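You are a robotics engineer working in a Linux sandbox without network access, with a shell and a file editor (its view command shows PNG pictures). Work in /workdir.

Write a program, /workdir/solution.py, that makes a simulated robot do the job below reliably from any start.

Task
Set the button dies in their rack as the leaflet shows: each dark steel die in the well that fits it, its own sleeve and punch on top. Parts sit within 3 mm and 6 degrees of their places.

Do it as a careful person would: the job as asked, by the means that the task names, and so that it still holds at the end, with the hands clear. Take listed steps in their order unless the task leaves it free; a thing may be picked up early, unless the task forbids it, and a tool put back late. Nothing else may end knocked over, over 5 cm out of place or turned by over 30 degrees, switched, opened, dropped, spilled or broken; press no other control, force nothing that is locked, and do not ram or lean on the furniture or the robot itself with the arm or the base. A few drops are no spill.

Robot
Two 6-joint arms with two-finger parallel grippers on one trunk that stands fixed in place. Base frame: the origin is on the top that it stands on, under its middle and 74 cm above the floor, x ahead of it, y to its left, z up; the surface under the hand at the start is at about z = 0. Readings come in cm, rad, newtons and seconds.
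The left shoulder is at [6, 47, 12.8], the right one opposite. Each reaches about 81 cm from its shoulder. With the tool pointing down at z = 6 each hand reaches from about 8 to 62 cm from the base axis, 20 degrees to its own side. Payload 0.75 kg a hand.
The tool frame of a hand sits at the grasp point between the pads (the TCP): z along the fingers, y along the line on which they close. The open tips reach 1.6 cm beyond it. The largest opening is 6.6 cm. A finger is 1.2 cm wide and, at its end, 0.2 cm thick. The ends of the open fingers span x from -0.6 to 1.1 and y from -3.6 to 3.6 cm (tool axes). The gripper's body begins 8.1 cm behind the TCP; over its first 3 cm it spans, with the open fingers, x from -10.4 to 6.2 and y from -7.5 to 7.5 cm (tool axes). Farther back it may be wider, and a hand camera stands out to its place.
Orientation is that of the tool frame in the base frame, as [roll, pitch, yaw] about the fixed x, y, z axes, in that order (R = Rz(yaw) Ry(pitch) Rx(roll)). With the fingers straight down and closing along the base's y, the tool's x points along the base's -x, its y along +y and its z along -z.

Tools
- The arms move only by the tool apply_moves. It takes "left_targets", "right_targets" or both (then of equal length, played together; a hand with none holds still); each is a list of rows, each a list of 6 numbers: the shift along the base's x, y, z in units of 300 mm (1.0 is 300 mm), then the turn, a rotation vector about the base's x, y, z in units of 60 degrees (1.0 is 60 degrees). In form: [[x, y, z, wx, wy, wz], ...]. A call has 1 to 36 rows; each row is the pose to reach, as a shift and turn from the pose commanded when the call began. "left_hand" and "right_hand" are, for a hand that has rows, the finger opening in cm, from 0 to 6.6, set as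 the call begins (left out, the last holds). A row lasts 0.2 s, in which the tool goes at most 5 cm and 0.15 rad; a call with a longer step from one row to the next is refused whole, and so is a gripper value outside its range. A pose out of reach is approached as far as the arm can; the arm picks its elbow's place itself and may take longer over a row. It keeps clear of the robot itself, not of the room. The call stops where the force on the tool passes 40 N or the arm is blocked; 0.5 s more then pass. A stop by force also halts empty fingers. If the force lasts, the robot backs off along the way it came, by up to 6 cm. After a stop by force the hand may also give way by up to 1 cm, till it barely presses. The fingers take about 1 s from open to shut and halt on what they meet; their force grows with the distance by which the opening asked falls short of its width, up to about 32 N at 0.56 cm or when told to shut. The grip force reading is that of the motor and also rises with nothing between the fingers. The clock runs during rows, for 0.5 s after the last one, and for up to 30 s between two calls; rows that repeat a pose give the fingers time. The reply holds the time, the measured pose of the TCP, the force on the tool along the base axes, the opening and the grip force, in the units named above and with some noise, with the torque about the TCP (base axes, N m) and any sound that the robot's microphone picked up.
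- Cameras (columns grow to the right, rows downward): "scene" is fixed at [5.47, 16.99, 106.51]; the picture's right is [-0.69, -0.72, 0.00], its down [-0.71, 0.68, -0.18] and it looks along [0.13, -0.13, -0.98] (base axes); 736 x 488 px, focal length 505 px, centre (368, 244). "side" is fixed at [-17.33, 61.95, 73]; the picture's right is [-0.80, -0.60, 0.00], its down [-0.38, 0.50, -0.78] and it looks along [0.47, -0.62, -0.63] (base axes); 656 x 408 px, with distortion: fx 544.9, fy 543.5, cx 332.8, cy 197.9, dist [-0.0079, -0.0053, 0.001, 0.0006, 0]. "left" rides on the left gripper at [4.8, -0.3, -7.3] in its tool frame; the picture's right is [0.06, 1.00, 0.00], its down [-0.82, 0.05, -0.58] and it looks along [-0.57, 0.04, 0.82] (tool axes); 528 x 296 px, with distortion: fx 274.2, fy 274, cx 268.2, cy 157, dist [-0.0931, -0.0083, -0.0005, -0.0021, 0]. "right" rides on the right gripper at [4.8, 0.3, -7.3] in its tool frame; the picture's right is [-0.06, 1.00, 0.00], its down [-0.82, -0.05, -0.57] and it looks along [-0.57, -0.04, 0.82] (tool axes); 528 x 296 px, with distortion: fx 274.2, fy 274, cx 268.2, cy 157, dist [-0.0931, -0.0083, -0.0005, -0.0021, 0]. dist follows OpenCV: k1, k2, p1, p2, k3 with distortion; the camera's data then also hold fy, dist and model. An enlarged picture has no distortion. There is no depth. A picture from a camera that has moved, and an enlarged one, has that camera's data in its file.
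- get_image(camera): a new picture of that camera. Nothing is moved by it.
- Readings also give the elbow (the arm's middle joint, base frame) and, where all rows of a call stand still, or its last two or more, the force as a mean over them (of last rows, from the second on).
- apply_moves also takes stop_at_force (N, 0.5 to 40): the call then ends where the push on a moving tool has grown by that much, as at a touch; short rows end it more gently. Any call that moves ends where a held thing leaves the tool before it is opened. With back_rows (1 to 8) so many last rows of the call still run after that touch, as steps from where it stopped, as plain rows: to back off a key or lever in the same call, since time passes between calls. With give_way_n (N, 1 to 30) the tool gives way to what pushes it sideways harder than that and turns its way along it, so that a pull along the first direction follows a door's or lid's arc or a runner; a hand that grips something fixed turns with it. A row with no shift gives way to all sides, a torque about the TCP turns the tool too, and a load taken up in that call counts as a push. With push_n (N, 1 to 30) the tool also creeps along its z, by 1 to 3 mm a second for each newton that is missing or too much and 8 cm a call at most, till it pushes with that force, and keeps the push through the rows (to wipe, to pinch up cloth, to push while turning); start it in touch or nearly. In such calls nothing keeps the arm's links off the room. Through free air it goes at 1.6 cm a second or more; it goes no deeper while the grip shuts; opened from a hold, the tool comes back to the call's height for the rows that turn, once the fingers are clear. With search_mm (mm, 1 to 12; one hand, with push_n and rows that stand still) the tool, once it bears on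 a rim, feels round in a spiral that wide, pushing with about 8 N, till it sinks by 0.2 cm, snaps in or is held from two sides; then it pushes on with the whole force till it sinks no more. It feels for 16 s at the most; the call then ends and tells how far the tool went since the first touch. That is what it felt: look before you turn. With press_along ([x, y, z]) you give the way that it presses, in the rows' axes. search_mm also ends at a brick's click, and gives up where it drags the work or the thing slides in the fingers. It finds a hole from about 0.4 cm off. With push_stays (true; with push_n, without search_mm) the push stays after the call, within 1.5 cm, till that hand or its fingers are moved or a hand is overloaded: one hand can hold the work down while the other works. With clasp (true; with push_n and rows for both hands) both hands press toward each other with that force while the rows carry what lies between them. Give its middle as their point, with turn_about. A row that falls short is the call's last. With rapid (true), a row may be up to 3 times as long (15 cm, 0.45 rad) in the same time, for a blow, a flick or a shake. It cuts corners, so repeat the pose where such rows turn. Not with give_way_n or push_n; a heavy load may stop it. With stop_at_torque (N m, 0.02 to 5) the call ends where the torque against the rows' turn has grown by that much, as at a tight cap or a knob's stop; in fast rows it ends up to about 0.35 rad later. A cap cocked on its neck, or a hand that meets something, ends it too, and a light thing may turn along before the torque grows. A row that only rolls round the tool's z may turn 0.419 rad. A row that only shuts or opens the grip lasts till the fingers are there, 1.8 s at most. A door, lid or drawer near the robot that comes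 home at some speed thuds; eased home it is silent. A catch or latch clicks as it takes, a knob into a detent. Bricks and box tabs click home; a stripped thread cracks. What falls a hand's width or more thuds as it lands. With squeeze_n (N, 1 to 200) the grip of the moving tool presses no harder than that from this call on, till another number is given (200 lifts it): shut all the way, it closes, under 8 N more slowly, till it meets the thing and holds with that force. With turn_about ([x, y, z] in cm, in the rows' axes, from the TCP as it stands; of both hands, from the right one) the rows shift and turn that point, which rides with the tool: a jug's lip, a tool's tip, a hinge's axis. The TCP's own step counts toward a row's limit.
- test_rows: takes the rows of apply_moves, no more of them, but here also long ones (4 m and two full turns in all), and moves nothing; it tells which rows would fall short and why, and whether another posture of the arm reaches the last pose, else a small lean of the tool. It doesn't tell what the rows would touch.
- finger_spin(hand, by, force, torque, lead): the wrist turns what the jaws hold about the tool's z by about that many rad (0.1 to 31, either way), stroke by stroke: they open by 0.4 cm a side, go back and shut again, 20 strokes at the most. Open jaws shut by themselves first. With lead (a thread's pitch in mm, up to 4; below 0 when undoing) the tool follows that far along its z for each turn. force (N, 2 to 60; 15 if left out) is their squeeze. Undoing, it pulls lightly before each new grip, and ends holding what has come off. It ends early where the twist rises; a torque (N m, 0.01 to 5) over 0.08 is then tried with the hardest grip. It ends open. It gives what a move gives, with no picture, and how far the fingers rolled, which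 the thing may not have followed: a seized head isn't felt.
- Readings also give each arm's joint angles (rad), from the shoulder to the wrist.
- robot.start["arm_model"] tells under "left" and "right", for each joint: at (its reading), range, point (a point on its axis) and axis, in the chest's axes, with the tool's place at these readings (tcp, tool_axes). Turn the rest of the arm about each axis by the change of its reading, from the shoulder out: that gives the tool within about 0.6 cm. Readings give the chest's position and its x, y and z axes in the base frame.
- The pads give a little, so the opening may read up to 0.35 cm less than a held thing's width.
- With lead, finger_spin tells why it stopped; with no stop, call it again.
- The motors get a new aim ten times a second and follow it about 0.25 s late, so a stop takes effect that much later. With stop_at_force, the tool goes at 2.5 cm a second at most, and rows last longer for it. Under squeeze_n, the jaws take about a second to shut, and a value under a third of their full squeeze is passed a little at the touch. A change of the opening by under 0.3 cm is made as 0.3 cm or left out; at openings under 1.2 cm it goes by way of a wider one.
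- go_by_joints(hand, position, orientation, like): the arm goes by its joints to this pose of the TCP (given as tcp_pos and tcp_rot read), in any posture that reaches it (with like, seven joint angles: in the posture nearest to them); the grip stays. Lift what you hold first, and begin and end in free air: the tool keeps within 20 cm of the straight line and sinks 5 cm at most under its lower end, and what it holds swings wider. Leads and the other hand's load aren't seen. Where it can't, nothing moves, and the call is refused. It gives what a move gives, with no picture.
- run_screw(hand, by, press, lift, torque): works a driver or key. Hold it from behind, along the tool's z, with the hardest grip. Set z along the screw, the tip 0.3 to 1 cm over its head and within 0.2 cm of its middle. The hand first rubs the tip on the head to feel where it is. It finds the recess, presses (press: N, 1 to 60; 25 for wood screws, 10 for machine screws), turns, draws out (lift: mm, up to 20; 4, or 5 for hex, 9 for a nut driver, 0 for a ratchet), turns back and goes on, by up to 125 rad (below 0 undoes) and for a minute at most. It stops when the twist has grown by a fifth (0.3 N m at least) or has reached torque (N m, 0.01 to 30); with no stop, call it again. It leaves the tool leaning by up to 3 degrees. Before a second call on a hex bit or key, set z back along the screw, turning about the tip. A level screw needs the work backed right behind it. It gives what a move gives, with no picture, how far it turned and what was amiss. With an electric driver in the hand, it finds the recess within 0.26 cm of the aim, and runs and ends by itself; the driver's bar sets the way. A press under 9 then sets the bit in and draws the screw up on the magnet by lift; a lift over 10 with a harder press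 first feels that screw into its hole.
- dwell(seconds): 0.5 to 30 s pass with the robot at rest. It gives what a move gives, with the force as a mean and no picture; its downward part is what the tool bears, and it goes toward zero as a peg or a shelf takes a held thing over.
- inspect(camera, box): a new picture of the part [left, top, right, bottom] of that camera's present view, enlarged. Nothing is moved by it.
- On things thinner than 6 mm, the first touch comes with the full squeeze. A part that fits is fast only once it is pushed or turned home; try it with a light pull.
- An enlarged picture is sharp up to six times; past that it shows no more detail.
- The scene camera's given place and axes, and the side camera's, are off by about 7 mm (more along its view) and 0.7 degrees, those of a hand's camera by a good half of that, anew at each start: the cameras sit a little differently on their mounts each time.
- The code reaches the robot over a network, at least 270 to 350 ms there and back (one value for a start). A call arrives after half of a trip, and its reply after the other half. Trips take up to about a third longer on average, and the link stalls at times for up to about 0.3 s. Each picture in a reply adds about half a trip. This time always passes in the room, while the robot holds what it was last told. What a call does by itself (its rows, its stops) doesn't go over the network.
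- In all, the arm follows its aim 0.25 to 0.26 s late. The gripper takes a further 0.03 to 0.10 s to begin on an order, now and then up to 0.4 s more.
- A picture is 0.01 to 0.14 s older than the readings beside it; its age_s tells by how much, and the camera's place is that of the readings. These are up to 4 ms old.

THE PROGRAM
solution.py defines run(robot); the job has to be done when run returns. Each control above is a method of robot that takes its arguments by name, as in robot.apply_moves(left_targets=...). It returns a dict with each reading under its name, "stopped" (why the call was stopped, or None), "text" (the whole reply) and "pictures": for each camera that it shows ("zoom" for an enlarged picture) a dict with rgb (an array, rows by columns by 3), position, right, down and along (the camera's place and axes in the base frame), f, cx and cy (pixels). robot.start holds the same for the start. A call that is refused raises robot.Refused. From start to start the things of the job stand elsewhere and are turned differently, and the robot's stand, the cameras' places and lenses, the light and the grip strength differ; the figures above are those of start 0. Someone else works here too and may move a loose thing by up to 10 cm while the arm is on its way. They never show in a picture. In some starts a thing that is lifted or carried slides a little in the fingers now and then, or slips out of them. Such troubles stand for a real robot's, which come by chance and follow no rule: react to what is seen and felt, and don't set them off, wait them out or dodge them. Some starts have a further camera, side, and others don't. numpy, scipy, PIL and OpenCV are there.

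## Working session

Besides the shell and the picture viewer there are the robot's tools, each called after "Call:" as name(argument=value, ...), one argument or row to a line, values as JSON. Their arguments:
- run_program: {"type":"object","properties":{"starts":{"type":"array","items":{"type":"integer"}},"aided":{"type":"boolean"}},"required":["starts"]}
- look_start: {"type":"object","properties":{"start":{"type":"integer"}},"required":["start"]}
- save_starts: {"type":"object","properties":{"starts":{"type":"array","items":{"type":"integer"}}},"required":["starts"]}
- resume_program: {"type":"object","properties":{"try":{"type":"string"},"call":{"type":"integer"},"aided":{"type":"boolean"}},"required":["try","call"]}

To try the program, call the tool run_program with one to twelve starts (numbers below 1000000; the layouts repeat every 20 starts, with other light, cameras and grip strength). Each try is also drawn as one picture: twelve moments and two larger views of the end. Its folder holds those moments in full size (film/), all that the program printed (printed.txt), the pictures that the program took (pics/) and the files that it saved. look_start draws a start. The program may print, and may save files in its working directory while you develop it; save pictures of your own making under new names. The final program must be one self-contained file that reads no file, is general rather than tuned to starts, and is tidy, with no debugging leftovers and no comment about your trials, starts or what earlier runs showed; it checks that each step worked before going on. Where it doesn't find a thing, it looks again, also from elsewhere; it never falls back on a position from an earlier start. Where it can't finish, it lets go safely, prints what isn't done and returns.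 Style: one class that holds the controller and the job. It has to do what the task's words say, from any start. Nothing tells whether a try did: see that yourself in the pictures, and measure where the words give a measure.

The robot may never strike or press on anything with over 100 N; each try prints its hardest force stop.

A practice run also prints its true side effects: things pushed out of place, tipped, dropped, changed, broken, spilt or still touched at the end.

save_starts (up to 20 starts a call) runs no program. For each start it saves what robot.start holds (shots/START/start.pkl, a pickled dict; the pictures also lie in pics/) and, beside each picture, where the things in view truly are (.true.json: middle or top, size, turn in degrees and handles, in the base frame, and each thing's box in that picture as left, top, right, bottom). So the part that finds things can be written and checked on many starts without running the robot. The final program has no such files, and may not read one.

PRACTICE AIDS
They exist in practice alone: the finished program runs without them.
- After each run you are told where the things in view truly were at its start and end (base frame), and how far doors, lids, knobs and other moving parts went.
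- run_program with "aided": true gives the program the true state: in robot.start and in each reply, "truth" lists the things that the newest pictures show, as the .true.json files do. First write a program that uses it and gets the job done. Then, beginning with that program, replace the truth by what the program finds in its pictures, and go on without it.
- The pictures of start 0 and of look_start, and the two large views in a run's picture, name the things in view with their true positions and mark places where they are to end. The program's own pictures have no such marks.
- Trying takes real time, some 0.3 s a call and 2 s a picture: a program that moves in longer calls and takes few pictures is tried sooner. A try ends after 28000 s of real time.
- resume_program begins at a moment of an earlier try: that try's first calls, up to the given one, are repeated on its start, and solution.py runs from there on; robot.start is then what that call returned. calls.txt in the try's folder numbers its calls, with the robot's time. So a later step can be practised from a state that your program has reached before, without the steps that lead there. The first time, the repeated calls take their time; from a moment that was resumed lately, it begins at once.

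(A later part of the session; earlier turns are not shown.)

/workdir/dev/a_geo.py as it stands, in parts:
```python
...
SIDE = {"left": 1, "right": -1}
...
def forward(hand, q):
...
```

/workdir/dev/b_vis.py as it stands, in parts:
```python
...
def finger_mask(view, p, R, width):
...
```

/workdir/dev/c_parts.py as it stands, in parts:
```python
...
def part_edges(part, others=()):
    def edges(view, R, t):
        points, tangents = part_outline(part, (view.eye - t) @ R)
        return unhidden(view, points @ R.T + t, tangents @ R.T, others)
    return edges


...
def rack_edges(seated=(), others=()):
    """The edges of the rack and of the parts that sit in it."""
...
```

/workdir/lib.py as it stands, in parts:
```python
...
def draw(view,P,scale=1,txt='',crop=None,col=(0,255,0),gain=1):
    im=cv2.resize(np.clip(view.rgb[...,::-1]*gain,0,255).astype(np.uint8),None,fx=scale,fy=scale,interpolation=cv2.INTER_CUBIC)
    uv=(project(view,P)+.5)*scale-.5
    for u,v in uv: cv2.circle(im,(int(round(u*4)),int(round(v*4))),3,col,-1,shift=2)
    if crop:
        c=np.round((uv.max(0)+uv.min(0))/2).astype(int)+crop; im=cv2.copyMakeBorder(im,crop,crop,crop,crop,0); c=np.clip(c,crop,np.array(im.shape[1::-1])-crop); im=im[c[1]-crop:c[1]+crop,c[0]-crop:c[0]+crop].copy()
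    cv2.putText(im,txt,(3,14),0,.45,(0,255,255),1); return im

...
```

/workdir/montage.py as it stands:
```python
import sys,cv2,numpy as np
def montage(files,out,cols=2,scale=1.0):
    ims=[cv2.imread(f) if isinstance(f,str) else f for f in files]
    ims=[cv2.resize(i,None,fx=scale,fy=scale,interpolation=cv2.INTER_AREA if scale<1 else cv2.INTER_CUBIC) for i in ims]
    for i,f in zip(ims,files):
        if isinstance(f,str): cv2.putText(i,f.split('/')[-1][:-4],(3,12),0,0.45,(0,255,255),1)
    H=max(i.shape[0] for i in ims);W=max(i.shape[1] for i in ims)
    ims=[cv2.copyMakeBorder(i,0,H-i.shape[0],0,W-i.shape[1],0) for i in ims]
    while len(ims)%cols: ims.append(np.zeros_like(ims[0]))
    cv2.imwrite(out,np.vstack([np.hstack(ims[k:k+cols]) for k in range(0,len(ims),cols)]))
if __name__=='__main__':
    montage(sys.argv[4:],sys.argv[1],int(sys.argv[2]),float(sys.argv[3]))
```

```bash
cd /workdir; head -75 runs/016_start10/trace.txt | cut -c1-200; echo ...; awk '$2>600 && $2<690' runs/016_start10/trace.txt | cut -c1-200
```

```text
   0    0.0 STEP tiny die 1 None None true[24.1 18.2  2.9]/0 real 0
  12    8.3   survey [30.09 -2.15  3.4 ] missing [] seated 0
  12    8.3 STEP tiny die 2 [24.03 18.    2.72] 0 true[24.1 18.2  2.9]/0 real 34
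  13   37.8   travel l [30.09  6.85 13.4 ] err [-0.68 -0.05 -0.28] tilt 0
  14   39.7   fingers 2.0 2.04 0.1 [29.37  6.73 13.11]
  16   42.0   fingers 6.6 6.6 0.1 [29.37  6.7  13.12]
  19   43.6   correct l s0.82 [-0.54 -0.11  0.36] [-0.85  0.12 -2.74] [-0.34  0.16  0.15 -0.42  0.31  2.22] [-0.22 -0.37]
  21   48.1   correct l s0.79 [-0.06  0.09 -0.23] [ 0.28 -0.65 -0.26] [-0.36  0.09  0.07 -0.05  0.47  2.26] [-0.05 -0.36]
  22   51.9   travel l [24.2  17.69  7.77] err [ 0.02 -0.25  0.32] tilt 0
  26   57.0   fingers 0.0 2.47 32.4 [24.33 17.91  3.89]
  27   58.7 STEP tiny die 3 [24.03 18.    2.72] 0 true[24.3 18.2  7. ]/0 real 66
  29   64.2   !! RuntimeError('it slipped out of the fingers') true[30.3 11.2  5.1]/0
  29   64.2 STEP tiny die 4 None None true[30.3 11.2  5.1]/0 real 70
  31   73.4   travel l [22 61 27] err [0.2  0.23 0.32] tilt 0
  41   73.4   survey [30.1  -2.15  3.4 ] missing [] seated 0
  41   73.4 STEP tiny die 5 [29.92 15.11  2.61] 88 true[30.  15.3  2.5]/90 real 91
  42   88.9   travel l [30.57 14.39  9.07] err [ 0.7   0.16 -0.39] tilt 17
  43   88.9   note tiny die s0.71 [30.   15.2   2.63] 90   true[30.  15.3  2.5]/90
  43   88.9 STEP tiny die 6 [30.   15.2   2.63] 90 true[30.  15.3  2.5]/90 real 100
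  44   95.2   travel l [28.85 17.79  6.86] err [ 0.38 -0.03  0.05] tilt 38
  48  100.0   fingers 0.0 2.5 32.3 [29.71 15.73  3.64]
  49  101.6 STEP tiny die 7 [30.   15.2   2.63] 90 true[29.5 16.8  6.2]/90 real 112
  50  101.6    held s0.79 [0.35 0.01 1.21] sl54.6 true[29.5 16.8  6.2]/90
  52  115.5   travel l [39.84  9.59  6.21] err [ 0.16  0.14 -0.73] tilt 43
  53  115.5    held s0.91 [0.23 0.01 1.4 ] sl53.3 true[40.   8.7  4.5]/13
  56  121.2   fingers 4.2 4.2 0.1 [39.91  9.74  3.92]
  57  122.8 STEP tiny die 8 [39.83  8.52  2.85] 0 true[40.   9.   2.9]/0 real 139
  59  132.0   travel l [40.    8.21  7.9 ] err [-1.12 -0.54 -0.55] tilt 0
  63  137.1   fingers 0.0 2.5 33.5 [40.19  8.64  3.98]
  64  138.7 STEP tiny die 9 [39.83  8.52  2.85] 0 true[40.   8.9  6.4]/1 real 153
  65  141.6   travel l [30.62  8.86  8.16] err [-0.14 -0.18  0.24] tilt 0
  66  141.6   off [-0.17 -0.22  2.31] tilt 0.5 rack s0.89 held s0.89 [0.38 0.02 1.02] sl-0.0 true[30.4  9.1  7.3]/1
  66  141.6   correct l s0.89 [ 0.01  0.01 -0.  ] [ 0.12  0.44 -0.1 ] [-0.4   0.08  0.1  -0.14  0.36  2.27] [-0.15 -0.37]
  67  144.2     run [0.   0.05 0.26]
  68  146.2     run [-0.06 -0.01  0.  ]
  69  146.2   off [-0.07  0.06  0.34] tilt 0.4 rack s0.86 held s0.89 [0.38 0.01 1.04] sl-0.3 true[30.5  9.4  5.3]/0
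  70  148.8     run [-0.02  0.06 -0.05]
  71  150.9     run [ 0.01  0.05 -0.01]
  72  150.9   off [0.04 0.03 0.49] tilt 0.3 rack s0.86 held s0.87 [0.38 0.01 1.03] sl-0.3 true[30.7  9.3  5.5]/0
  73  153.1   sink 1.39 [-0.02 -0.02 -0.16] [0.0, -0.5, 1.6]
  74  153.1   off [ 0.02 -0.   -1.11] tilt 0.4 rack s0.86 held s0.85 [0.36 0.02 1.08] sl-0.5 true[30.6  9.3  3.9]/0
  75  155.1   fingers 3.8 3.79 0.0 [30.66  8.91  5.01]
  77  156.7   note tiny die s0.77 [30.63  9.28  3.93] 0 [0.01 0.02 0.08] SEATED true[30.6  9.3  3.9]/0
  77  156.7 STEP medium die 1 [36.01 31.68  2.78] 0 true[36.2 31.8  2.9]/0 real 178
  78  162.0   travel l [36.32 31.51  7.83] err [-0.04 -0.25  0.53] tilt 0
  82  167.0   fingers 0.0 3.53 32.2 [36.15 31.72  3.83]
  83  168.7 STEP medium die 2 [36.01 31.68  2.78] 0 true[36.4 31.8  6.7]/0 real 190
  84  173.3   travel l [30.69 -0.7   8.04] err [ 0.1  -0.01 -0.76] tilt 0
  85  173.3   off [0.06 0.03 1.19] tilt 0.6 rack s0.84 held s0.84 [0.19 0.02 0.96] sl-0.1 true[30.7 -0.4  6.2]/1
  85  173.3   correct l s0.84 [ 0.03 -0.    0.09] [-0.    0.2  -0.09] [-0.29  0.2  -0.02 -0.18  0.35  2.41] [-0.12 -0.29]
  86  175.9     run [-0.    0.05 -0.32]
  87  178.0     run [-0.04  0.   -0.02]
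  88  178.0   off [-0.03  0.02  0.39] tilt 0.0 rack s0.86 held s0.86 [0.19 0.01 0.96] sl-0.0 true[30.6 -0.4  5.4]/0
  89  180.2   sink 1.29 [-0.01 -0.01 -0.  ] [0.5, -1.2, -0.6]
  90  180.2   off [-0.03  0.01 -0.92] tilt 0.1 rack s0.86 held s0.80 [0.19 0.01 0.96] sl-0.1 true[30.6 -0.4  4.1]/0
  91  182.2   fingers 4.8 4.82 0.0 [30.64 -0.72  5.09]
  93  183.8   note medium die s0.78 [30.65 -0.52  3.89] 0 [-0.04  0.02  0.04] SEATED true[30.6 -0.4  3.9]/0
  93  183.8 STEP giant die 1 [ 30.21 -21.56   2.83] 0 true[ 30.  -21.4   2.9]/0 real 210
  95  192.9   travel l [22 61 27] err [-0.15 -0.48  0.63] tilt 0
  96  198.8   travel r [ 30.1  -11.15  13.4 ] err [-0.48 -0.34 -0.12] tilt 0
  97  200.6   fingers 2.0 2.02 0.1 [ 29.63 -11.48  13.32]
  99  202.9   fingers 6.6 6.58 0.0 [ 29.63 -11.45  13.3 ]
 102  204.6   correct r s0.78 [ 0.61  0.08 -0.33] [-1.01 -2.15 -1.92] [ 0.15 -0.13 -0.11  2.03  0.57 -2.07] [ 0.81 -0.6 ]
 104  209.2   correct r s0.77 [ 0.16 -0.11 -0.08] [-0.65 -0.32 -0.29] [ 0.19 -0.12 -0.11  2.36  0.38 -2.24] [ 0.85 -0.72]
 105  212.8   travel r [ 30.39 -21.26   7.88] err [0.13 0.02 0.06] tilt 0
 109  218.2   fingers 0.0 4.54 33.1 [ 30.38 -21.42   3.89]
 110  219.8 STEP giant die 2 [ 30.21 -21.56   2.83] 0 true[ 30.  -21.4   6.6]/0 real 245
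 111  222.7   travel r [ 30.76 -12.18   8.09] err [-0.14  0.02 -0.18] tilt 0
 112  222.7   off [-0.19  0.13  1.85] tilt 0.9 rack s0.80 held s0.82 [0.16 0.   0.97] sl0.1 true[ 30.4 -12.1   6.9]/1
 112  222.7   correct r s0.80 [ 0.07 -0.11  0.02] [-0.07 -0.54 -0.18] [ 0.26 -0.07 -0.15  2.53  0.4  -2.3 ] [ 0.93 -0.73]
 113  225.3     run [-0.04 -0.07 -0.32]
 114  227.3     run [-0.01  0.03  0.11]
 115  227.3   off [-0.08  0.    0.46] tilt 0.4 rack s0.77 held s0.80 [ 0.17 -0.    0.98] sl-0.3 true[ 30.5 -12.2   5.5]/0
 116  229.9     run [-0.05 -0.01  0.1 ]
 117  229.9   off [-0.06  0.    0.54] tilt 0.3 rack s0.77 held s0.81 [ 0.17 -0.    0.97] sl-0.3 true[ 30.6 -12.2   5.6]/0
...
 327  607.2   travel r [40.91 -8.13  8.38] err [-0.55  0.11 -0.54] tilt 0
 331  611.9   fingers 0.0 2.04 33.0 [41.06 -7.93  4.46]
 332  613.5 STEP tiny punch 2 [40.82 -8.46  2.63] 0 true[40.7 -8.4  6.3]/1 real 718
 333  613.5    held s0.74 [0.54 0.   1.79] sl-0.6 true[40.7 -8.4  6.3]/1
 334  620.1   travel r [20.65  5.71  6.9 ] err [-0.17 -0.1  -0.25] tilt 1
 335  620.1    held s0.79 [0.56 0.01 1.77] sl-0.5 true[20.4  5.3  4.8]/0
 338  625.1   fingers 3.8 3.84 0.0 [20.58  5.76  4.46]
 339  626.8 STEP tiny punch 3 [20.65  5.19  2.6 ] 0 true[20.5  5.6  2.6]/0 real 732
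 341  635.5   travel r [ 22 -61  27] err [ 0.15 -0.35  0.8 ] tilt 0
 342  642.6   travel l [20.74  4.85  8.35] err [ 0.69  0.26 -0.1 ] tilt 0
 346  647.6   fingers 0.0 2.06 33.0 [20.55  5.22  4.13]
 348  652.3   !! RuntimeError('it slipped out of the fingers') true[20.5  5.5  2.6]/0
 348  652.3 STEP tiny punch 4 None None true[20.5  5.5  2.6]/0 real 749
 349  659.1   travel l [22 61 27] err [ 0.21 -0.2   0.36] tilt 0
 359  659.1   survey [30.11 -2.17  3.4 ] missing [] seated 11
 359  659.1 STEP tiny sleeve 3 [36.12  3.97  2.58] 92 true[36.2  4.1  2.5]/90 real 768
 360  677.3   travel l [36.85  4.63  9.04] err [ 0.35  0.05 -0.15] tilt 17
 361  677.3   note tiny sleeve s0.69 [36.21  3.97  2.48] 88   true[36.2  4.1  2.5]/90
 361  677.3 STEP tiny sleeve 4 [36.21  3.97  2.48] 88 true[36.2  4.1  2.5]/90 real 777
 361  677.3   !! RuntimeError('no hand can get at it') true[36.2  4.1  2.5]/90
 361  677.3 STEP tiny sleeve 7 [36.21  3.97  2.48] 88 true[36.2  4.1  2.5]/90 real 777
 362  679.9   travel l [36.94  4.62  8.94] err [ 0.17 -0.02 -0.65] tilt 17
 363  679.9   note tiny sleeve s0.69 [36.25  3.97  2.36] 88   true[36.2  4.1  2.5]/90
 363  679.9 STEP tiny sleeve 8 [36.25  3.97  2.36] 88 true[36.2  4.1  2.5]/90 real 779
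 363  679.9   !! RuntimeError('no hand can get at it') true[36.2  4.1  2.5]/90
 363  679.9 STEP tiny sleeve 11 [36.25  3.97  2.36] 88 true[36.2  4.1  2.5]/90 real 780
 364  682.5   travel l [36.98  4.62  8.82] err [-0.    0.01 -0.4 ] tilt 17
 365  682.5   note tiny sleeve s0.69 [36.23  3.97  2.42] 87   true[36.2  4.1  2.5]/90
 365  682.5 STEP tiny sleeve 12 [36.23  3.97  2.42] 87 true[36.2  4.1  2.5]/90 real 782
 365  682.5   !! RuntimeError('no hand can get at it') true[36.2  4.1  2.5]/90
 365  682.5 STEP small punch 1 [ 39.22 -13.28   2.75] 0 true[ 39.1 -13.2   2.6]/0 real 782
```

View /workdir/runs/016_start10/film.png

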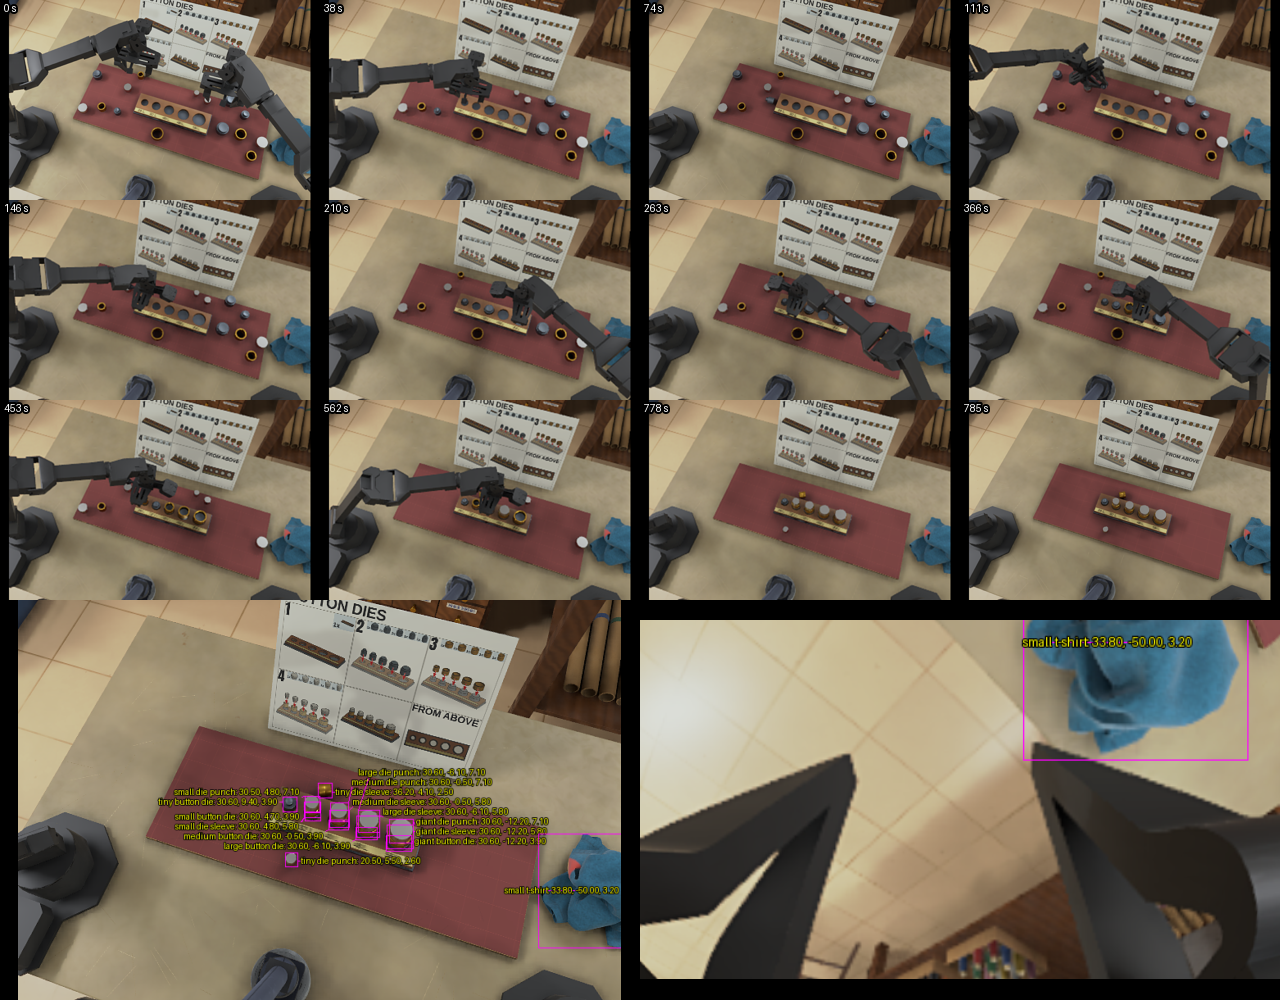

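```bash
cd /workdir; awk '/STEP tiny sleeve 1 /{f=1} f&&n++<48' runs/016_start10/trace.txt | cut -c1-190; grep -E "sink|note|!!" -A0 runs/016_start10/trace.txt | cut -c1-150 | head -50; grep -c run runs/016_start10/trace.txt;  grep -c off runs/016_start10/trace.txt
```

```text
 225  412.4 STEP tiny sleeve 1 [41.52 15.02  2.43] 0 true[41.6 15.1  2.4]/0 real 484
 227  422.0   travel r [ 22 -61  27] err [ 0.12 -0.65  0.53] tilt 0
 228  429.3   travel l [41.61 14.68  7.53] err [ 0.57  0.51 -0.39] tilt 0
 233  435.2   fingers 0.0 2.47 32.7 [41.47 14.82  3.22]
 234  436.9 STEP tiny sleeve 2 [41.52 15.02  2.43] 0 true[41.5 15.2  6. ]/0 real 505
 235  439.5   travel l [30.62  9.01  9.49] err [0.04 0.04 0.06] tilt 0
 236  439.5   off [0.07 0.   2.01] tilt 0.7 rack s0.80 held s0.86 [0.22 0.01 0.85] sl0.3 true[30.7  9.3  8.7]/0
 236  439.5   correct l s0.80 [-0.04 -0.   -0.03] [ 0.11 -0.53 -0.23] [-0.23  0.2  -0.03 -0.09  0.39  2.52] [-0.02 -0.24]
 237  442.2     run [ 0.15 -0.01  0.23]
 238  444.3     run [-0.11  0.08  0.01]
 239  446.4     run [-0.05  0.01 -0.  ]
 240  446.4   off [-0.05  0.01  0.46] tilt 0.1 rack s0.81 held s0.86 [0.23 0.01 0.84] sl0.1 true[30.5  9.3  7.1]/0
 241  448.6   sink 1.36 [ 0.01 -0.02  0.05] [0.0, -0.2, 5.1]
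 242  448.6   off [-0.04 -0.   -0.83] tilt 0.4 rack s0.83 held s0.85 [0.21 0.01 0.85] sl0.2 true[30.5  9.3  5.8]/0
 243  451.5   fingers 3.8 3.79 0.0 [30.55  9.01  6.7 ]
 245  453.1   note tiny sleeve s0.82 [30.6   9.24  5.91] 0 [-0.02 -0.02  0.11] SEATED true[30.6  9.3  5.8]/0
 245  453.1 STEP small sleeve 1 [23.77 24.37  2.32] 0 true[23.9 24.6  2.4]/0 real 529
 246  457.4   travel l [24.02 24.12  7.42] err [ 0.1  -0.08  0.66] tilt 0
 251  463.6   fingers 0.0 3.0 32.9 [23.98 24.34  3.34]
 252  465.2 STEP small sleeve 2 [23.77 24.37  2.32] 0 true[23.8 24.4  6.5]/1 real 542
 253  469.2   travel l [30.65  4.38  9.62] err [ 0.    0.02 -0.81] tilt 0
 254  469.2   off [ 0.02 -0.01  1.19] tilt 1.6 rack s0.74 held s0.87 [0.24 0.01 0.88] sl0.1 true[30.6  4.7  7.9]/1
 254  469.2   correct l s0.74 [-0.01  0.04  0.02] [ 0.11 -0.75  0.  ] [-0.32  0.22 -0.02  0.01  0.36  2.42] [-0.02 -0.27]
 255  472.1     run [ 0.03  0.01 -0.65]
 256  474.1     run [-0.03 -0.04 -0.12]
 257  474.1   off [-0.04 -0.04  0.27] tilt 0.4 rack s0.71 held s0.89 [0.23 0.01 0.89] sl0.4 true[30.5  4.7  6.9]/0
 258  476.4   sink 1.17 [0.01 0.03 0.1 ] [1.0, -1.1, 1.2]
 259  476.4   off [ 0.02  0.04 -0.7 ] tilt 0.8 rack s0.70 held s0.87 [0.26 0.01 0.86] sl-0.0 true[30.6  4.7  5.9]/0
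 260  478.4   fingers 4.3 4.3 0.0 [30.61  4.38  6.8 ]
 262  480.1   note small sleeve s0.82 [30.68  4.58  5.82] 0 [ 0.03 -0.03  0.02] SEATED true[30.6  4.7  5.8]/0
 262  480.1 STEP large punch 1 [20.76 30.65  2.76] 0 true[21.  31.   2.6]/0 real 566
 263  485.6   travel l [20.38 31.03  8.5 ] err [ 0.04 -0.15  0.89] tilt 10
 267  490.7   fingers 0.0 3.6 33.1 [20.97 30.81  4.4 ]
 268  492.3 STEP large punch 2 [20.76 30.65  2.76] 0 true[20.7 31.2  6.7]/1 real 579
 269  498.6   travel l [30.72 -6.22 12.23] err [ 0.76  0.1  -1.93] tilt 10
 270  498.6   off [0.73 0.25 0.06] tilt 2.1 rack s0.77 held s0.79 [0.41 0.01 1.76] sl-9.9 true[31.3 -5.9  8.5]/1
 270  498.6   correct l s0.77 [ 0.04 -0.03  0.06] [ 0.33 -0.94 -0.04] [-0.56  0.3  -0.12  0.16  0.47  2.22] [-0.14 -0.31]
 271  501.2     run [ 0.38  0.11 -0.86]
 272  503.3     run [-0.34 -0.23 -0.42]
 273  505.3     run [-0.25 -0.02 -0.44]
 274  507.3     run [-0.18  0.04 -0.21]
 275  509.4     run [-0.08 -0.01 -0.25]
 276  509.4   off [-0.13 -0.02  0.2 ] tilt 0.3 rack s0.79 held s0.82 [0.4  0.01 1.76] sl-9.7 true[30.4 -6.1  8.6]/0
 277  512.0     run [-0.12  0.03 -0.28]
 278  514.0     run [-0.08 -0.02 -0.07]
 279  516.1     run [-0.07  0.03 -0.52]
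 280  518.1     run [-0.11 -0.02  0.01]
 281  520.1     run [0.04 0.05 0.23]
  29   64.2   !! RuntimeError('it slipped out of the fingers') true[30.3 11.2  5.1]/0
--
  43   88.9   note tiny die s0.71 [30.   15.2   2.63] 90   true[30.  15.3  2.5]/90
--
  73  153.1   sink 1.39 [-0.02 -0.02 -0.16] [0.0, -0.5, 1.6]
--
  77  156.7   note tiny die s0.77 [30.63  9.28  3.93] 0 [0.01 0.02 0.08] SEATED true[30.6  9.3  3.9]/0
--
  89  180.2   sink 1.29 [-0.01 -0.01 -0.  ] [0.5, -1.2, -0.6]
--
  93  183.8   note medium die s0.78 [30.65 -0.52  3.89] 0 [-0.04  0.02  0.04] SEATED true[30.6 -0.4  3.9]/0
--
 118  232.3   sink 1.44 [-0.02 -0.02 -0.1 ] [1.1, 0.6, -0.3]
--
 122  235.9   note giant die s0.80 [ 30.74 -12.41   3.85] 0 [-0.02 -0.07  0.  ] SEATED true[ 30.6 -12.2   3.9]/0
--
 136  262.8   sink 1.17 [-0.01  0.02  0.3 ] [0.2, 0.6, 0.2]
--
 140  266.4   note small die s0.84 [30.64  4.62  3.89] 0 [-0.01  0.01  0.04] SEATED true[30.6  4.7  3.9]/0
--
 156  295.4   sink 1.37 [ 0.05  0.01 -0.06] [-0.1, 0.7, -0.8]
--
 160  299.0   note large die s0.80 [30.69 -6.21  3.86] 0 [-0.03 -0.02  0.01] SEATED true[30.5 -6.1  3.9]/0
--
 176  330.9   sink 1.19 [-0.   -0.04  0.14] [0.4, 1.6, 0.7]
--
 180  335.0   note medium sleeve s0.81 [30.65 -0.62  5.88] 0 [-0.03 -0.08  0.08] SEATED true[30.5 -0.5  5.8]/0
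--
 201  372.4   sink 1.35 [-0.05  0.02  0.04] [0.7, 0.1, 6.7]
--
 205  376.1   note large sleeve s0.83 [30.73 -6.18  5.88] 0 [0.01 0.01 0.08] SEATED true[30.6 -6.1  5.8]/0
--
 221  407.4   sink 1.40 [-0.03 -0.02  0.01] [1.2, 0.8, 1.2]
--
 225  412.4   note giant sleeve s0.83 [ 30.75 -12.35   5.85] 0 [-0.02 -0.    0.05] SEATED true[ 30.5 -12.2   5.8]/0
--
 241  448.6   sink 1.36 [ 0.01 -0.02  0.05] [0.0, -0.2, 5.1]
--
 245  453.1   note tiny sleeve s0.82 [30.6   9.24  5.91] 0 [-0.02 -0.02  0.11] SEATED true[30.6  9.3  5.8]/0
--
 258  476.4   sink 1.17 [0.01 0.03 0.1 ] [1.0, -1.1, 1.2]
--
 262  480.1   note small sleeve s0.82 [30.68  4.58  5.82] 0 [ 0.03 -0.03  0.02] SEATED true[30.6  4.7  5.8]/0
--
 283  522.8   sink 1.80 [-0.03 -0.07 -0.08] [1.5, -2.0, -0.3]
--
 287  526.4   note large punch s0.84 [30.71 -6.18  7.15] 0 [-0.01  0.02  0.1 ] SEATED true[30.6 -6.1  7.1]/0
--
 320  586.9   sink 1.78 [-0.04  0.01 -0.07] [0.5, -1.2, 0.7]
--
77
52
```

```bash
cd /workdir; cat > lg.py <<'E'
from lib import *
def load(run): return pickle.load(open(f'/workdir/runs/{run}/log.pkl','rb'))
def view_of(e):
    v=Record(eye=e['eye'],axes=e['axes'],f=e['f'],centre=e['centre'],floor=e['floor'],rgb=cv2.imdecode(e['jpg'],1),maps={},mask=None)
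    v.mask=finger_mask(v,*e['tool'],e['width']); return v
def pic(e,over=True):
    v=view_of(e); P=np.zeros((0,3))
    if over:
        if 'heldfit' in e: P=np.vstack([P,part_edges(e['parts'][e['held']])(v,e['heldfit'].R,e['heldfit'].t)[0][::2]])
        if 'rackfit' in e: P=np.vstack([P,rack_edges([p for p in e['parts'] if p.seated])(v,e['rackfit'].R,e['rackfit'].t)[0][::3]])
    return draw(v,P,1,f"{e['n']} {e['tag']} {e['hand'][0]}")
if __name__=='__main__':
    L=load(sys.argv[1]); ns=eval(sys.argv[2]); montage([pic(e,len(sys.argv)<6) for e in L if e['n'] in ns],'/workdir/view/a.png',int(sys.argv[3]),float(sys.argv[4]))
E
python3 - <<'E'
import sys; sys.path.insert(0,'/workdir')
from lg import *
L=load('016_start10'); last=None
for e in L:
    t=e['truth']['tiny die sleeve']; c=(t['centre'],t['tilt'])
    if e['n']>240 and c!=last: print(e['n'],e['tag'],c)
    last=c
E
sed -n '/STEP large punch 2/,/STEP tiny punch 2/p' runs/016_start10/trace.txt | cut -c1-170 | tail -n +16; grep -E "^ ?(34[3-8])" runs/016_start10/calls.txt
```

```text
242 sight_seat ([30.5, 9.3, 5.8], 0)
245 check_seat ([30.6, 9.3, 5.8], 0)
254 sight_seat ([36.2, 4.1, 2.5], 90)
 282  520.1   off [0.05 0.07 0.6 ] tilt 0.2 rack s0.80 held s0.80 [0.4  0.01 1.76] sl-9.5 true[30.6 -6.   9. ]/0
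 283  522.8   sink 1.80 [-0.03 -0.07 -0.08] [1.5, -2.0, -0.3]
 284  522.8   off [-0.   -0.01 -1.19] tilt 0.6 rack s0.81 held s0.83 [0.38 0.   1.78] sl-9.2 true[30.6 -6.1  7.2]/0
 285  524.8   fingers 4.9 4.92 0.1 [30.79 -6.35  8.78]
 287  526.4   note large punch s0.84 [30.71 -6.18  7.15] 0 [-0.01  0.02  0.1 ] SEATED true[30.6 -6.1  7.1]/0
 287  526.4 STEP medium punch 1 [34.37 17.73  2.68] 0 true[34.5 17.9  2.6]/0 real 625
 288  531.2   travel l [34.61 17.48  8.43] err [-0.14  0.07  0.65] tilt 0
 293  537.3   fingers 0.0 3.1 33.5 [34.58 17.7   4.2 ]
 294  538.9 STEP medium punch 2 [34.37 17.73  2.68] 0 true[34.6 17.9  6.4]/0 real 637
 295  542.8   travel l [30.69 -0.74 12.04] err [ 0.06 -0.14 -0.39] tilt 0
 296  542.8   off [ 0.01 -0.09  1.38] tilt 0.7 rack s0.78 held s0.85 [ 0.25 -0.    1.84] sl-0.2 true[30.6 -0.6  9.8]/1
 296  542.8   correct l s0.78 [0.05 0.01 0.02] [ 0.35 -0.24 -0.06] [-0.58  0.33 -0.13  0.23  0.47  2.2 ] [-0.14 -0.29]
 297  545.5     run [ 0.19 -0.07 -0.33]
 298  547.6     run [-0.08  0.1   0.02]
 299  549.6     run [-0.19  0.03 -0.08]
 300  551.7     run [0.14 0.09 0.04]
 301  553.8     run [-0.11  0.    0.  ]
 302  553.8   off [-0.14 -0.01  0.44] tilt 0.6 rack s0.78 held s0.89 [ 0.24 -0.    1.85] sl-0.2 true[30.4 -0.5  8.8]/2
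 303  556.4     run [-0.07  0.06 -0.22]
 304  558.4     run [-0.03 -0.12  0.13]
 305  560.5     run [ 0.1   0.07 -0.02]
 306  562.5     run [ 0.03  0.08 -0.33]
 307  564.5     run [-0.16 -0.09  0.06]
 308  564.5   off [-0.11 -0.08  0.52] tilt 0.8 rack s0.79 held s0.86 [0.25 0.   1.85] sl-0.2 true[30.4 -0.6  8.9]/2
 309  567.2     run [-0.13 -0.05 -0.13]
 310  569.3     run [ 0.07 -0.03  0.04]
 311  571.4     run [ 0.06 -0.07  0.15]
 312  573.4     run [-0.06 -0.03 -0.15]
 313  575.5     run [ 0.09  0.17 -0.27]
 314  575.5   off [0.02 0.19 0.17] tilt 0.4 rack s0.78 held s0.89 [ 0.25 -0.    1.83] sl-0.3 true[30.6 -0.3  8.6]/1
 315  578.1     run [0.15 0.1  0.28]
 316  580.1     run [-0.02 -0.13  0.01]
 317  582.2     run [-0.08 -0.04 -0.  ]
 318  584.2     run [0.03 0.03 0.19]
 319  584.2   off [0.03 0.08 0.58] tilt 0.5 rack s0.78 held s0.89 [ 0.24 -0.    1.85] sl-0.3 true[30.6 -0.4  9. ]/1
 320  586.9   sink 1.78 [-0.04  0.01 -0.07] [0.5, -1.2, 0.7]
 321  586.9   off [-0.01  0.01 -1.2 ] tilt 0.6 rack s0.80 held s0.91 [ 0.24 -0.    1.84] sl-0.2 true[30.6 -0.5  7.2]/1
 322  588.9   fingers 4.4 4.37 0.0 [30.84 -0.75  8.96]
 324  590.6   note medium punch s0.78 [30.67 -0.49  7.12] 0 [-0.02  0.05  0.07] SEATED true[30.6 -0.4  7.1]/0
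 324  590.6 STEP tiny punch 1 [40.82 -8.46  2.63] 0 true[40.7 -8.4  2.6]/0 real 696
 326  600.0   travel l [22 61 27] err [-0.12 -0.42  0.63] tilt 0
 327  607.2   travel r [40.91 -8.13  8.38] err [-0.55  0.11 -0.54] tilt 0
 331  611.9   fingers 0.0 2.04 33.0 [41.06 -7.93  4.46]
 332  613.5 STEP tiny punch 2 [40.82 -8.46  2.63] 0 true[40.7 -8.4  6.3]/1 real 718
343 642.9 s inspect
344 644.4 s apply_moves
345 646.0 s apply_moves
346 647.6 s apply_moves
347 649.9 s apply_moves
348 652.3 s dwell
```

```bash
cd /workdir; ls runs/006_start1 runs/007_start0 runs/009_start0 runs/010_start0 runs/011_start0; cat > t13.py <<'E'
from lib import *
for run in ('007_start0','007_start7','008_start0'):
  try: L=pickle.load(open(f'runs/{run}/log.pkl','rb'))
  except Exception as e: print(run,e); continue
  for h in SIDE:
    G=[e for e in L if e.get('tag')=='go' and e['h']==h and not e['r']['stopped'] and 'qc' in e]
    if len(G)<10: continue
    q1=np.array([e['q1'] for e in G]); q0=np.array([e['q0'] for e in G]); qc=np.array([e['qc'] for e in G]); w=np.array([e['r'][h+'_grip_force']>5 for e in G])
    P=np.array([forward(h,q)[0] for q in q1]); rad=np.hypot(P[:,0]-6,P[:,1]-47*SIDE[h])
    for j in range(6):
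        m=(np.abs(q1-q0)[:,j]>0.01)&(P[:,2]>7); sg=np.sign(q1-q0)[m,j]; y=(q1-qc)[m,j]*1000
        A=np.c_[np.ones(m.sum()),(rad[m]-45)/20,sg,sg*(rad[m]-45)/20,w[m]]; c=np.linalg.lstsq(A,y,rcond=None)[0]
        print(run,h,j,m.sum(),c,'res %.1f'%np.std(y-A@c))
E
python3 t13.py
```

```text
runs/006_start1:
calls.txt
film
film.png
log.pkl
pics
printed.txt
solution.py

runs/007_start0:
calls.txt
film
film.png
log.pkl
pics
printed.txt
solution.py

runs/009_start0:
calls.txt
film
film.png
pics
printed.txt
rec.pkl
solution.py

runs/010_start0:
calls.txt
film
film.png
pics
printed.txt
solution.py

runs/011_start0:
calls.txt
film
film.png
pics
printed.txt
rec.pkl
solution.pyTraceback (most recent call last):
  File "/workdir/t13.py", line 6, in <module>
    G=[e for e in L if e.get('tag')=='go' and e['h']==h and not e['r']['stopped'] and 'qc' in e]
                       ^^^^^
AttributeError: 'tuple' object has no attribute 'get'
```

```bash
cd /workdir; sed -i "s/if e.get('tag')=='go'/if isinstance(e,dict) and e.get('tag')=='go'/" t13.py; python3 t13.py; python3 - <<'E'
import pickle
L=pickle.load(open('/workdir/runs/006_start1/log.pkl','rb')); print(len(L),L[0] if not isinstance(L,dict) else L.keys())
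E
cat runs/006_start1/solution.py | tail -30
```

```text
008_start0 left 0 13 [ 0.02  0.32 -1.46 -1.   -3.54] res 3.3
008_start0 left 1 30 [  9.41  11.22 -14.52  -0.73  -0.74] res 4.2
008_start0 left 2 38 [-5.98 -0.6  -6.36  2.14  0.07] res 4.7
008_start0 left 3 4 [-550.98 -531.73  553.89  531.9  1330.3 ] res 0.0
008_start0 left 4 44 [21.8  -2.46 -3.87  1.86  1.09] res 3.6
008_start0 left 5 12 [-5.21  2.66 -2.59 -1.72 -0.21] res 3.9
008_start0 right 0 11 [-0.51  1.22 -2.63 -2.62  1.21] res 2.1
008_start0 right 1 42 [  0.47  -4.48 -10.29   5.93  -7.92] res 19.4
008_start0 right 2 50 [14.53 44.15  5.23  8.2  18.3 ] res 41.1
008_start0 right 3 2 [-0.21 -0.12  3.4  -0.25  0.  ] res 0.0
008_start0 right 4 47 [  9.99 -24.7    0.52  -0.85  -6.71] res 20.6
008_start0 right 5 14 [-4.83  6.32 -0.66  1.54  0.81] res 3.3
267 (None, {'stopped': None, 'text': 'time_s: 0.0\nleft_tcp_pos: [33.27, 11.72, 26.18]\nleft_tcp_rot: [3.13, -0.008, 3.137]\nleft_force: [-0.8, 0.1, 0.2]\nleft_ft_torque: [0.03, 0.0, -0.02]\nleft_width: 6.6\nleft_grip_force: 0.0\nleft_joint angles: [0.913, 0.344, 0.0, 0.988, 0.0, 1.826, 0.906]\nleft_elbow: [15.6, 34.6, 38.99]\nright_tcp_pos: [30.77, -17.26, 27.1]\nright_tcp_rot: [-3.131, -0.009, -3.137]\nright_force: [-0.2, -0.1, -0.6]\nright_ft_torque: [0.02, 0.0, 0.02]\nright_width: 6.6\nright_grip_force: 0.1\nright_joint angles: [0.876, 0.119, 0.0, 1.278, 0.0, 1.759, 0.871]\nright_elbow: [12.0, -39.67, 41.9]\nchest position: [-0.01, 0.0, 12.79]\nchest axes: [[1.0, -0.0004, 0.0], [0.0004, 1.0, 0.0], [0.0, 0.0, 1.0]]', 'time_s': 0.0, 'left_tcp_pos': [33.27, 11.72, 26.18], 'left_tcp_rot': [3.13, -0.008, 3.137], 'left_force': [-0.8, 0.1, 0.2], 'left_ft_torque': [0.03, 0.0, -0.02], 'left_width': 6.6, 'left_grip_force': 0.0, 'left_joint angles': [0.913, 0.344, 0.0, 0.988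, 0.0, 1.826, 0.906], 'left_elbow': [15.6, 34.6, 38.99], 'right_tcp_pos': [30.77, -17.26, 27.1], 'right_tcp_rot': [-3.131, -0.009, -3.137], 'right_force': [-0.2, -0.1, -0.6], 'right_ft_torque': [0.02, 0.0, 0.02], 'right_width': 6.6, 'right_grip_force': 0.1, 'right_joint angles': [0.876, 0.119, 0.0, 1.278, 0.0, 1.759, 0.871], 'right_elbow': [12.0, -39.67, 41.9], 'chest position': [-0.01, 0.0, 12.79], 'chest axes': [[1.0, -0.0004, 0.0], [0.0004, 1.0, 0.0], [0.0, 0.0, 1.0]], 'pictures': {'scene': {'position': array([-10.87, -25.02, 135.78]), 'right': array([ 0.584 , -0.8118,  0.    ]), 'down': array([-0.7609, -0.5474, -0.3484]), 'along': array([ 0.2828,  0.2034, -0.9374]), 'f': 670.4, 'cx': 368.0, 'cy': 244.0, 'age_s': 0.026, 'rgb': array([[[214, 201, 161],
        [211, 198, 158],
        [209, 195, 155],
        ...,
        [ 33,  26,  20],
        [ 32,  25,  20],
        [ 31,  23,  19]],

       [[209, 196, 155],
        [209, 196, 155],
        [209, 196, 154],
        ...,
        [ 32,  25,  19],
        [ 32,  25,  19],
        [ 32,  25,  19]],

       [[209, 196, 155],
        [210, 197, 156],
        [211, 197, 156],
        ...,
        [ 32,  25,  19],
        [ 31,  24,  19],
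        [ 32,  25,  20]],

       ...,

       [[201, 180, 144],
        [201, 179, 144],
        [199, 178, 143],
        ...,
        [156, 134, 111],
        [157, 136, 112],
        [154, 134, 109]],

       [[200, 179, 144],
        [202, 179, 144],
        [201, 178, 142],
        ...,
        [156, 136, 112],
        [156, 136, 112],
        [156, 135, 111]],

       [[200, 178, 143],
        [200, 178, 144],
        [201, 178, 143],
        ...,
        [157, 135, 112],
        [155, 135, 111],
        [154, 135, 109]]], shape=(488, 736, 3), dtype=uint8)}, 'right': {'position': array([ 26.05, -16.98,  34.49]), 'right': array([ 0.0553,  0.9984, -0.0122]), 'down': array([ 0.8223, -0.0386,  0.5677]), 'along': array([ 0.5663, -0.0414, -0.8232]), 'f': 274.2, 'cx': 268.2, 'cy': 157.0, 'fy': 274.0, 'dist': array([-0.0931, -0.0083, -0.0005, -0.0021,  0.    ]), 'model': 'radial', 'age_s': 0.042, 'rgb': array([[[156, 148, 123],
        [150, 143, 118],
        [150, 140, 118],
        ...,
        [110,  69,  74],
        [110,  71,  72],
        [107,  67,  67]],

       [[153, 145, 120],
        [149, 141, 117],
        [149, 139, 115],
        ...,
        [108,  68,  71],
        [112,  72,  75],
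        [116,  73,  74]],

       [[151, 144, 117],
        [146, 139, 114],
        [143, 135, 109],
        ...,
        [111,  71,  73],
        [113,  70,  74],
        [111,  68,  72]],

       ...,

       [[ 21,  19,  18],
        [ 22,  24,  21],
        [ 26,  27,  24],
        ...,
        [ 23,  24,  22],
        [ 23,  23,  20],
        [ 22,  21,  18]],

       [[ 23,  19,  20],
        [ 22,  21,  19],
        [ 25,  25,  22],
        ...,
        [ 23,  22,  22],
        [ 23,  23,  21],
        [ 21,  21,  18]],

       [[ 22,  20,  19],
        [ 27,  25,  23],
        [ 31,  28,  25],
        ...,
        [ 24,  21,  20],
        [ 23,  21,  18],
        [ 20,  20,  18]]], shape=(296, 528, 3), dtype=uint8)}, 'left': {'position': array([28.45, 11.42, 33.46]), 'right': array([-0.0536,  0.9985,  0.0115]), 'down': array([0.8224, 0.0376, 0.5678]), 'along': array([ 0.5665,  0.04  , -0.8231]), 'f': 274.2, 'cx': 268.2, 'cy': 157.0, 'fy': 274.0, 'dist': array([-0.0931, -0.0083, -0.0005, -0.0021,  0.    ]), 'model': 'radial', 'age_s': 0.051, 'rgb': array([[[ 91,  57,  49],
        [113,  82,  68],
        [124,  93,  74],
        ...,
        [173, 164, 139],
        [173, 164, 139],
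        [173, 164, 139]],

       [[ 95,  62,  52],
        [116,  85,  68],
        [125,  93,  73],
        ...,
        [172, 163, 138],
        [171, 161, 135],
        [172, 163, 136]],

       [[ 95,  61,  50],
        [117,  84,  67],
        [125,  93,  71],
        ...,
        [173, 164, 138],
        [170, 161, 134],
        [168, 160, 133]],

       ...,

       [[182, 186, 182],
        [183, 188, 182],
        [182, 187, 181],
        ...,
        [ 35,  35,  35],
        [ 35,  34,  34],
        [ 34,  34,  34]],

       [[183, 187, 183],
        [182, 186, 181],
        [182, 187, 181],
        ...,
        [ 33,  32,  32],
        [ 33,  33,  32],
        [ 33,  33,  33]],

       [[188, 192, 187],
        [185, 190, 184],
        [184, 188, 183],
        ...,
        [ 33,  33,  33],
        [ 31,  31,  31],
        [ 32,  32,  33]]], shape=(296, 528, 3), dtype=uint8)}, 'side': {'position': array([-26.83,  42.44,  79.03]), 'right': array([-0.5972, -0.8021,  0.    ]), 'down': array([-0.572 ,  0.4259, -0.701 ]), 'along': array([ 0.5623, -0.4186, -0.7131]), 'f': 555.7, 'cx': 332.8, 'cy': 197.9, 'fy': 554.2, 'dist': array([-0.0079, -0.0053,  0.001 ,  0.0006,  0.    ]), 'model': 'radial', 'age_s': 0.029, 'rgb': array([[[128,  83,  52],
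        [123,  80,  49],
        [119,  77,  48],
        ...,
        [ 47,  47,  46],
        [ 48,  47,  47],
        [ 46,  47,  46]],

       [[132,  86,  55],
        [126,  82,  52],
        [121,  78,  49],
        ...,
        [ 47,  47,  47],
        [ 47,  47,  47],
        [ 47,  47,  47]],

       [[132,  86,  56],
        [128,  83,  54],
        [126,  82,  52],
        ...,
        [ 47,  45,  45],
        [ 46,  45,  45],
        [ 46,  46,  46]],

       ...,

       [[192, 179, 145],
        [192, 179, 146],
        [192, 178, 146],
        ...,
        [189, 174, 146],
        [187, 172, 146],
        [188, 173, 146]],

       [[193, 180, 147],
        [193, 179, 147],
        [192, 179, 146],
        ...,
        [186, 171, 143],
        [185, 171, 144],
        [187, 172, 145]],

       [[195, 181, 147],
        [194, 180, 148],
        [194, 181, 149],
        ...,
        [189, 174, 146],
        [187, 173, 146],
        [186, 172, 145]]], shape=(408, 656, 3), dtype=uint8)}}, 'arm_model': {'left': {'at': [0.91263, 0.34366, 0.0, 0.98803, 0.00052, 1.82509, 0.90652], 'range': [[-3.05433, 3.05433], [-1.81514, 1.22173], [0.0, 0.0], [0.03491, 3.10669], [-3.05433, 3.05433], [-1.8326, 2.19911], [-3.05433, 3.05433]], 'point': [[6.0, 47.0, -4.8], [6.0, 47.0, 0.0], [6.0, 47.0, 0.0], [15.61, 34.57, 26.24], [27.5, 19.2, 30.98], [33.44, 11.51, 33.35], [33.34, 11.63, 22.88]], 'axis': [[0.0, 0.0, -1.0], [0.7911, 0.6117, 0.0], [0.0, 0.0, 0.0], [0.7911, 0.6117, 0.0], [-0.5943, 0.7686, -0.2369], [0.7912, 0.6116, -0.0006], [0.0097, -0.0116, 0.9999]], 'slides': [False, False, False, False, False, False, False], 'tcp': [33.25, 11.74, 13.38], 'tool_axes': [[-0.9999, 0.0053, 0.009], [0.0054, 0.9999, 0.0115], [-0.0089, 0.0116, -0.9999]]}, 'right': {'at': [0.87598, 0.11886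, 0.0, 1.27828, 0.00052, 1.75947, 0.8704], 'range': [[-3.05433, 3.05433], [-1.81514, 1.22173], [0.0, 0.0], [0.03491, 3.10669], [-3.05433, 3.05433], [-1.8326, 2.19911], [-3.05433, 3.05433]], 'point': [[6.0, -47.0, -4.8], [6.0, -47.0, 0.0], [6.0, -47.0, 0.0], [12.06, -39.73, 29.09], [24.67, -24.59, 32.54], [30.98, -17.03, 34.27], [30.88, -17.14, 23.8]], 'axis': [[0.0, 0.0, 1.0], [-0.7682, 0.6402, 0.0], [0.0, 0.0, 0.0], [-0.7682, 0.6402, 0.0], [0.6306, 0.7566, 0.1729], [-0.7683, 0.6401, 0.0006], [-0.0099, -0.011, -0.9999]], 'slides': [False, False, False, False, False, False, False], 'tcp': [30.79, -17.25, 14.3], 'tool_axes': [[-0.9999, -0.0049, 0.0092], [-0.005, 0.9999, -0.011], [-0.0091, -0.011, -0.9999]]}}})
    def zoom_at(s,c,pic,P,z,tag='zoom'):
        d=np.array(P)-pic['position']; u=pic['cx']+pic['f']*(d@pic['right'])/(d@pic['along']); v=pic['cy']+pic['f']*(d@pic['down'])/(d@pic['along'])
        H,W=pic['rgb'].shape[:2]; w,h=W/z/2,H/z/2
        u=np.clip(u,w,W-w);v=np.clip(v,h,H-h)
        return s.zoom(c,[u-w,v-h,u+w,v+h],tag)
    def save(s): pickle.dump(s.log,open('log.pkl','wb'))
def run(robot):
    rng=np.random.default_rng(1); log=[(None,robot.start)]
    cmd={h:[np.array(robot.start[h+'_tcp_pos'],float),Rot.from_euler('xyz',robot.start[h+'_tcp_rot']).as_matrix()] for h in('left','right')}
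    def go(T,hold=0,step=3.,**k):
        ds={h:(T[h][0]-cmd[h][0],Rot.from_matrix(T[h][1]@cmd[h][1].T).as_rotvec()) for h in T}
        n=int(max(max(1,np.ceil(np.linalg.norm(d)/step),np.ceil(np.linalg.norm(w)/0.13)) for d,w in ds.values()))
        r=robot.apply_moves(**{h+'_targets':[list(np.r_[d/30,w/(np.pi/3)]*min(1,i/n)) for i in range(1,n+1+hold)] for h,(d,w) in ds.items()},**k)
        for h in T: cmd[h]=list(T[h])
        r.pop('truth',None); log.append(({h:tuple(cmd[h]) for h in cmd},r,hold,step))
        if r['stopped']: print(r['stopped'])
    for k in range(14):
        T={}
        for h,sg in(('left',1),('right',-1)):
            T[h]=(np.array([rng.uniform(20,36),sg*rng.uniform(14,35) if (k%2==0)==(sg>0) else sg*rng.uniform(2,14),16.]),down(-sg*rng.uniform(0,1.5)))
        if abs(T['left'][0][1]-T['right'][0][1])<30:
            h='left' if k%2==0 else 'right'; T[h][0][1]=np.sign(T[h][0][1])*32
        go(T); go(T,hold=2); go(T,hold=5)
        for i in range(3):
            T={h:(T[h][0]-[0,0,1.5],T[h][1]) for h in T}; go(T,step=rng.choice([0.5,3]))
        for i in range(12):
            s=rng.choice([0.1,0.2,0.4,0.8])
            T={h:(T[h][0]+rng.normal(size=3)*s*[1,1,0.6],T[h][1]) for h in T}; go(T,hold=int(rng.choice([0,0,2])))
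        T={h:(T[h][0]+[0,0,4],T[h][1]) for h in T}; go(T)
    pickle.dump(log,open('log.pkl','wb'))
```

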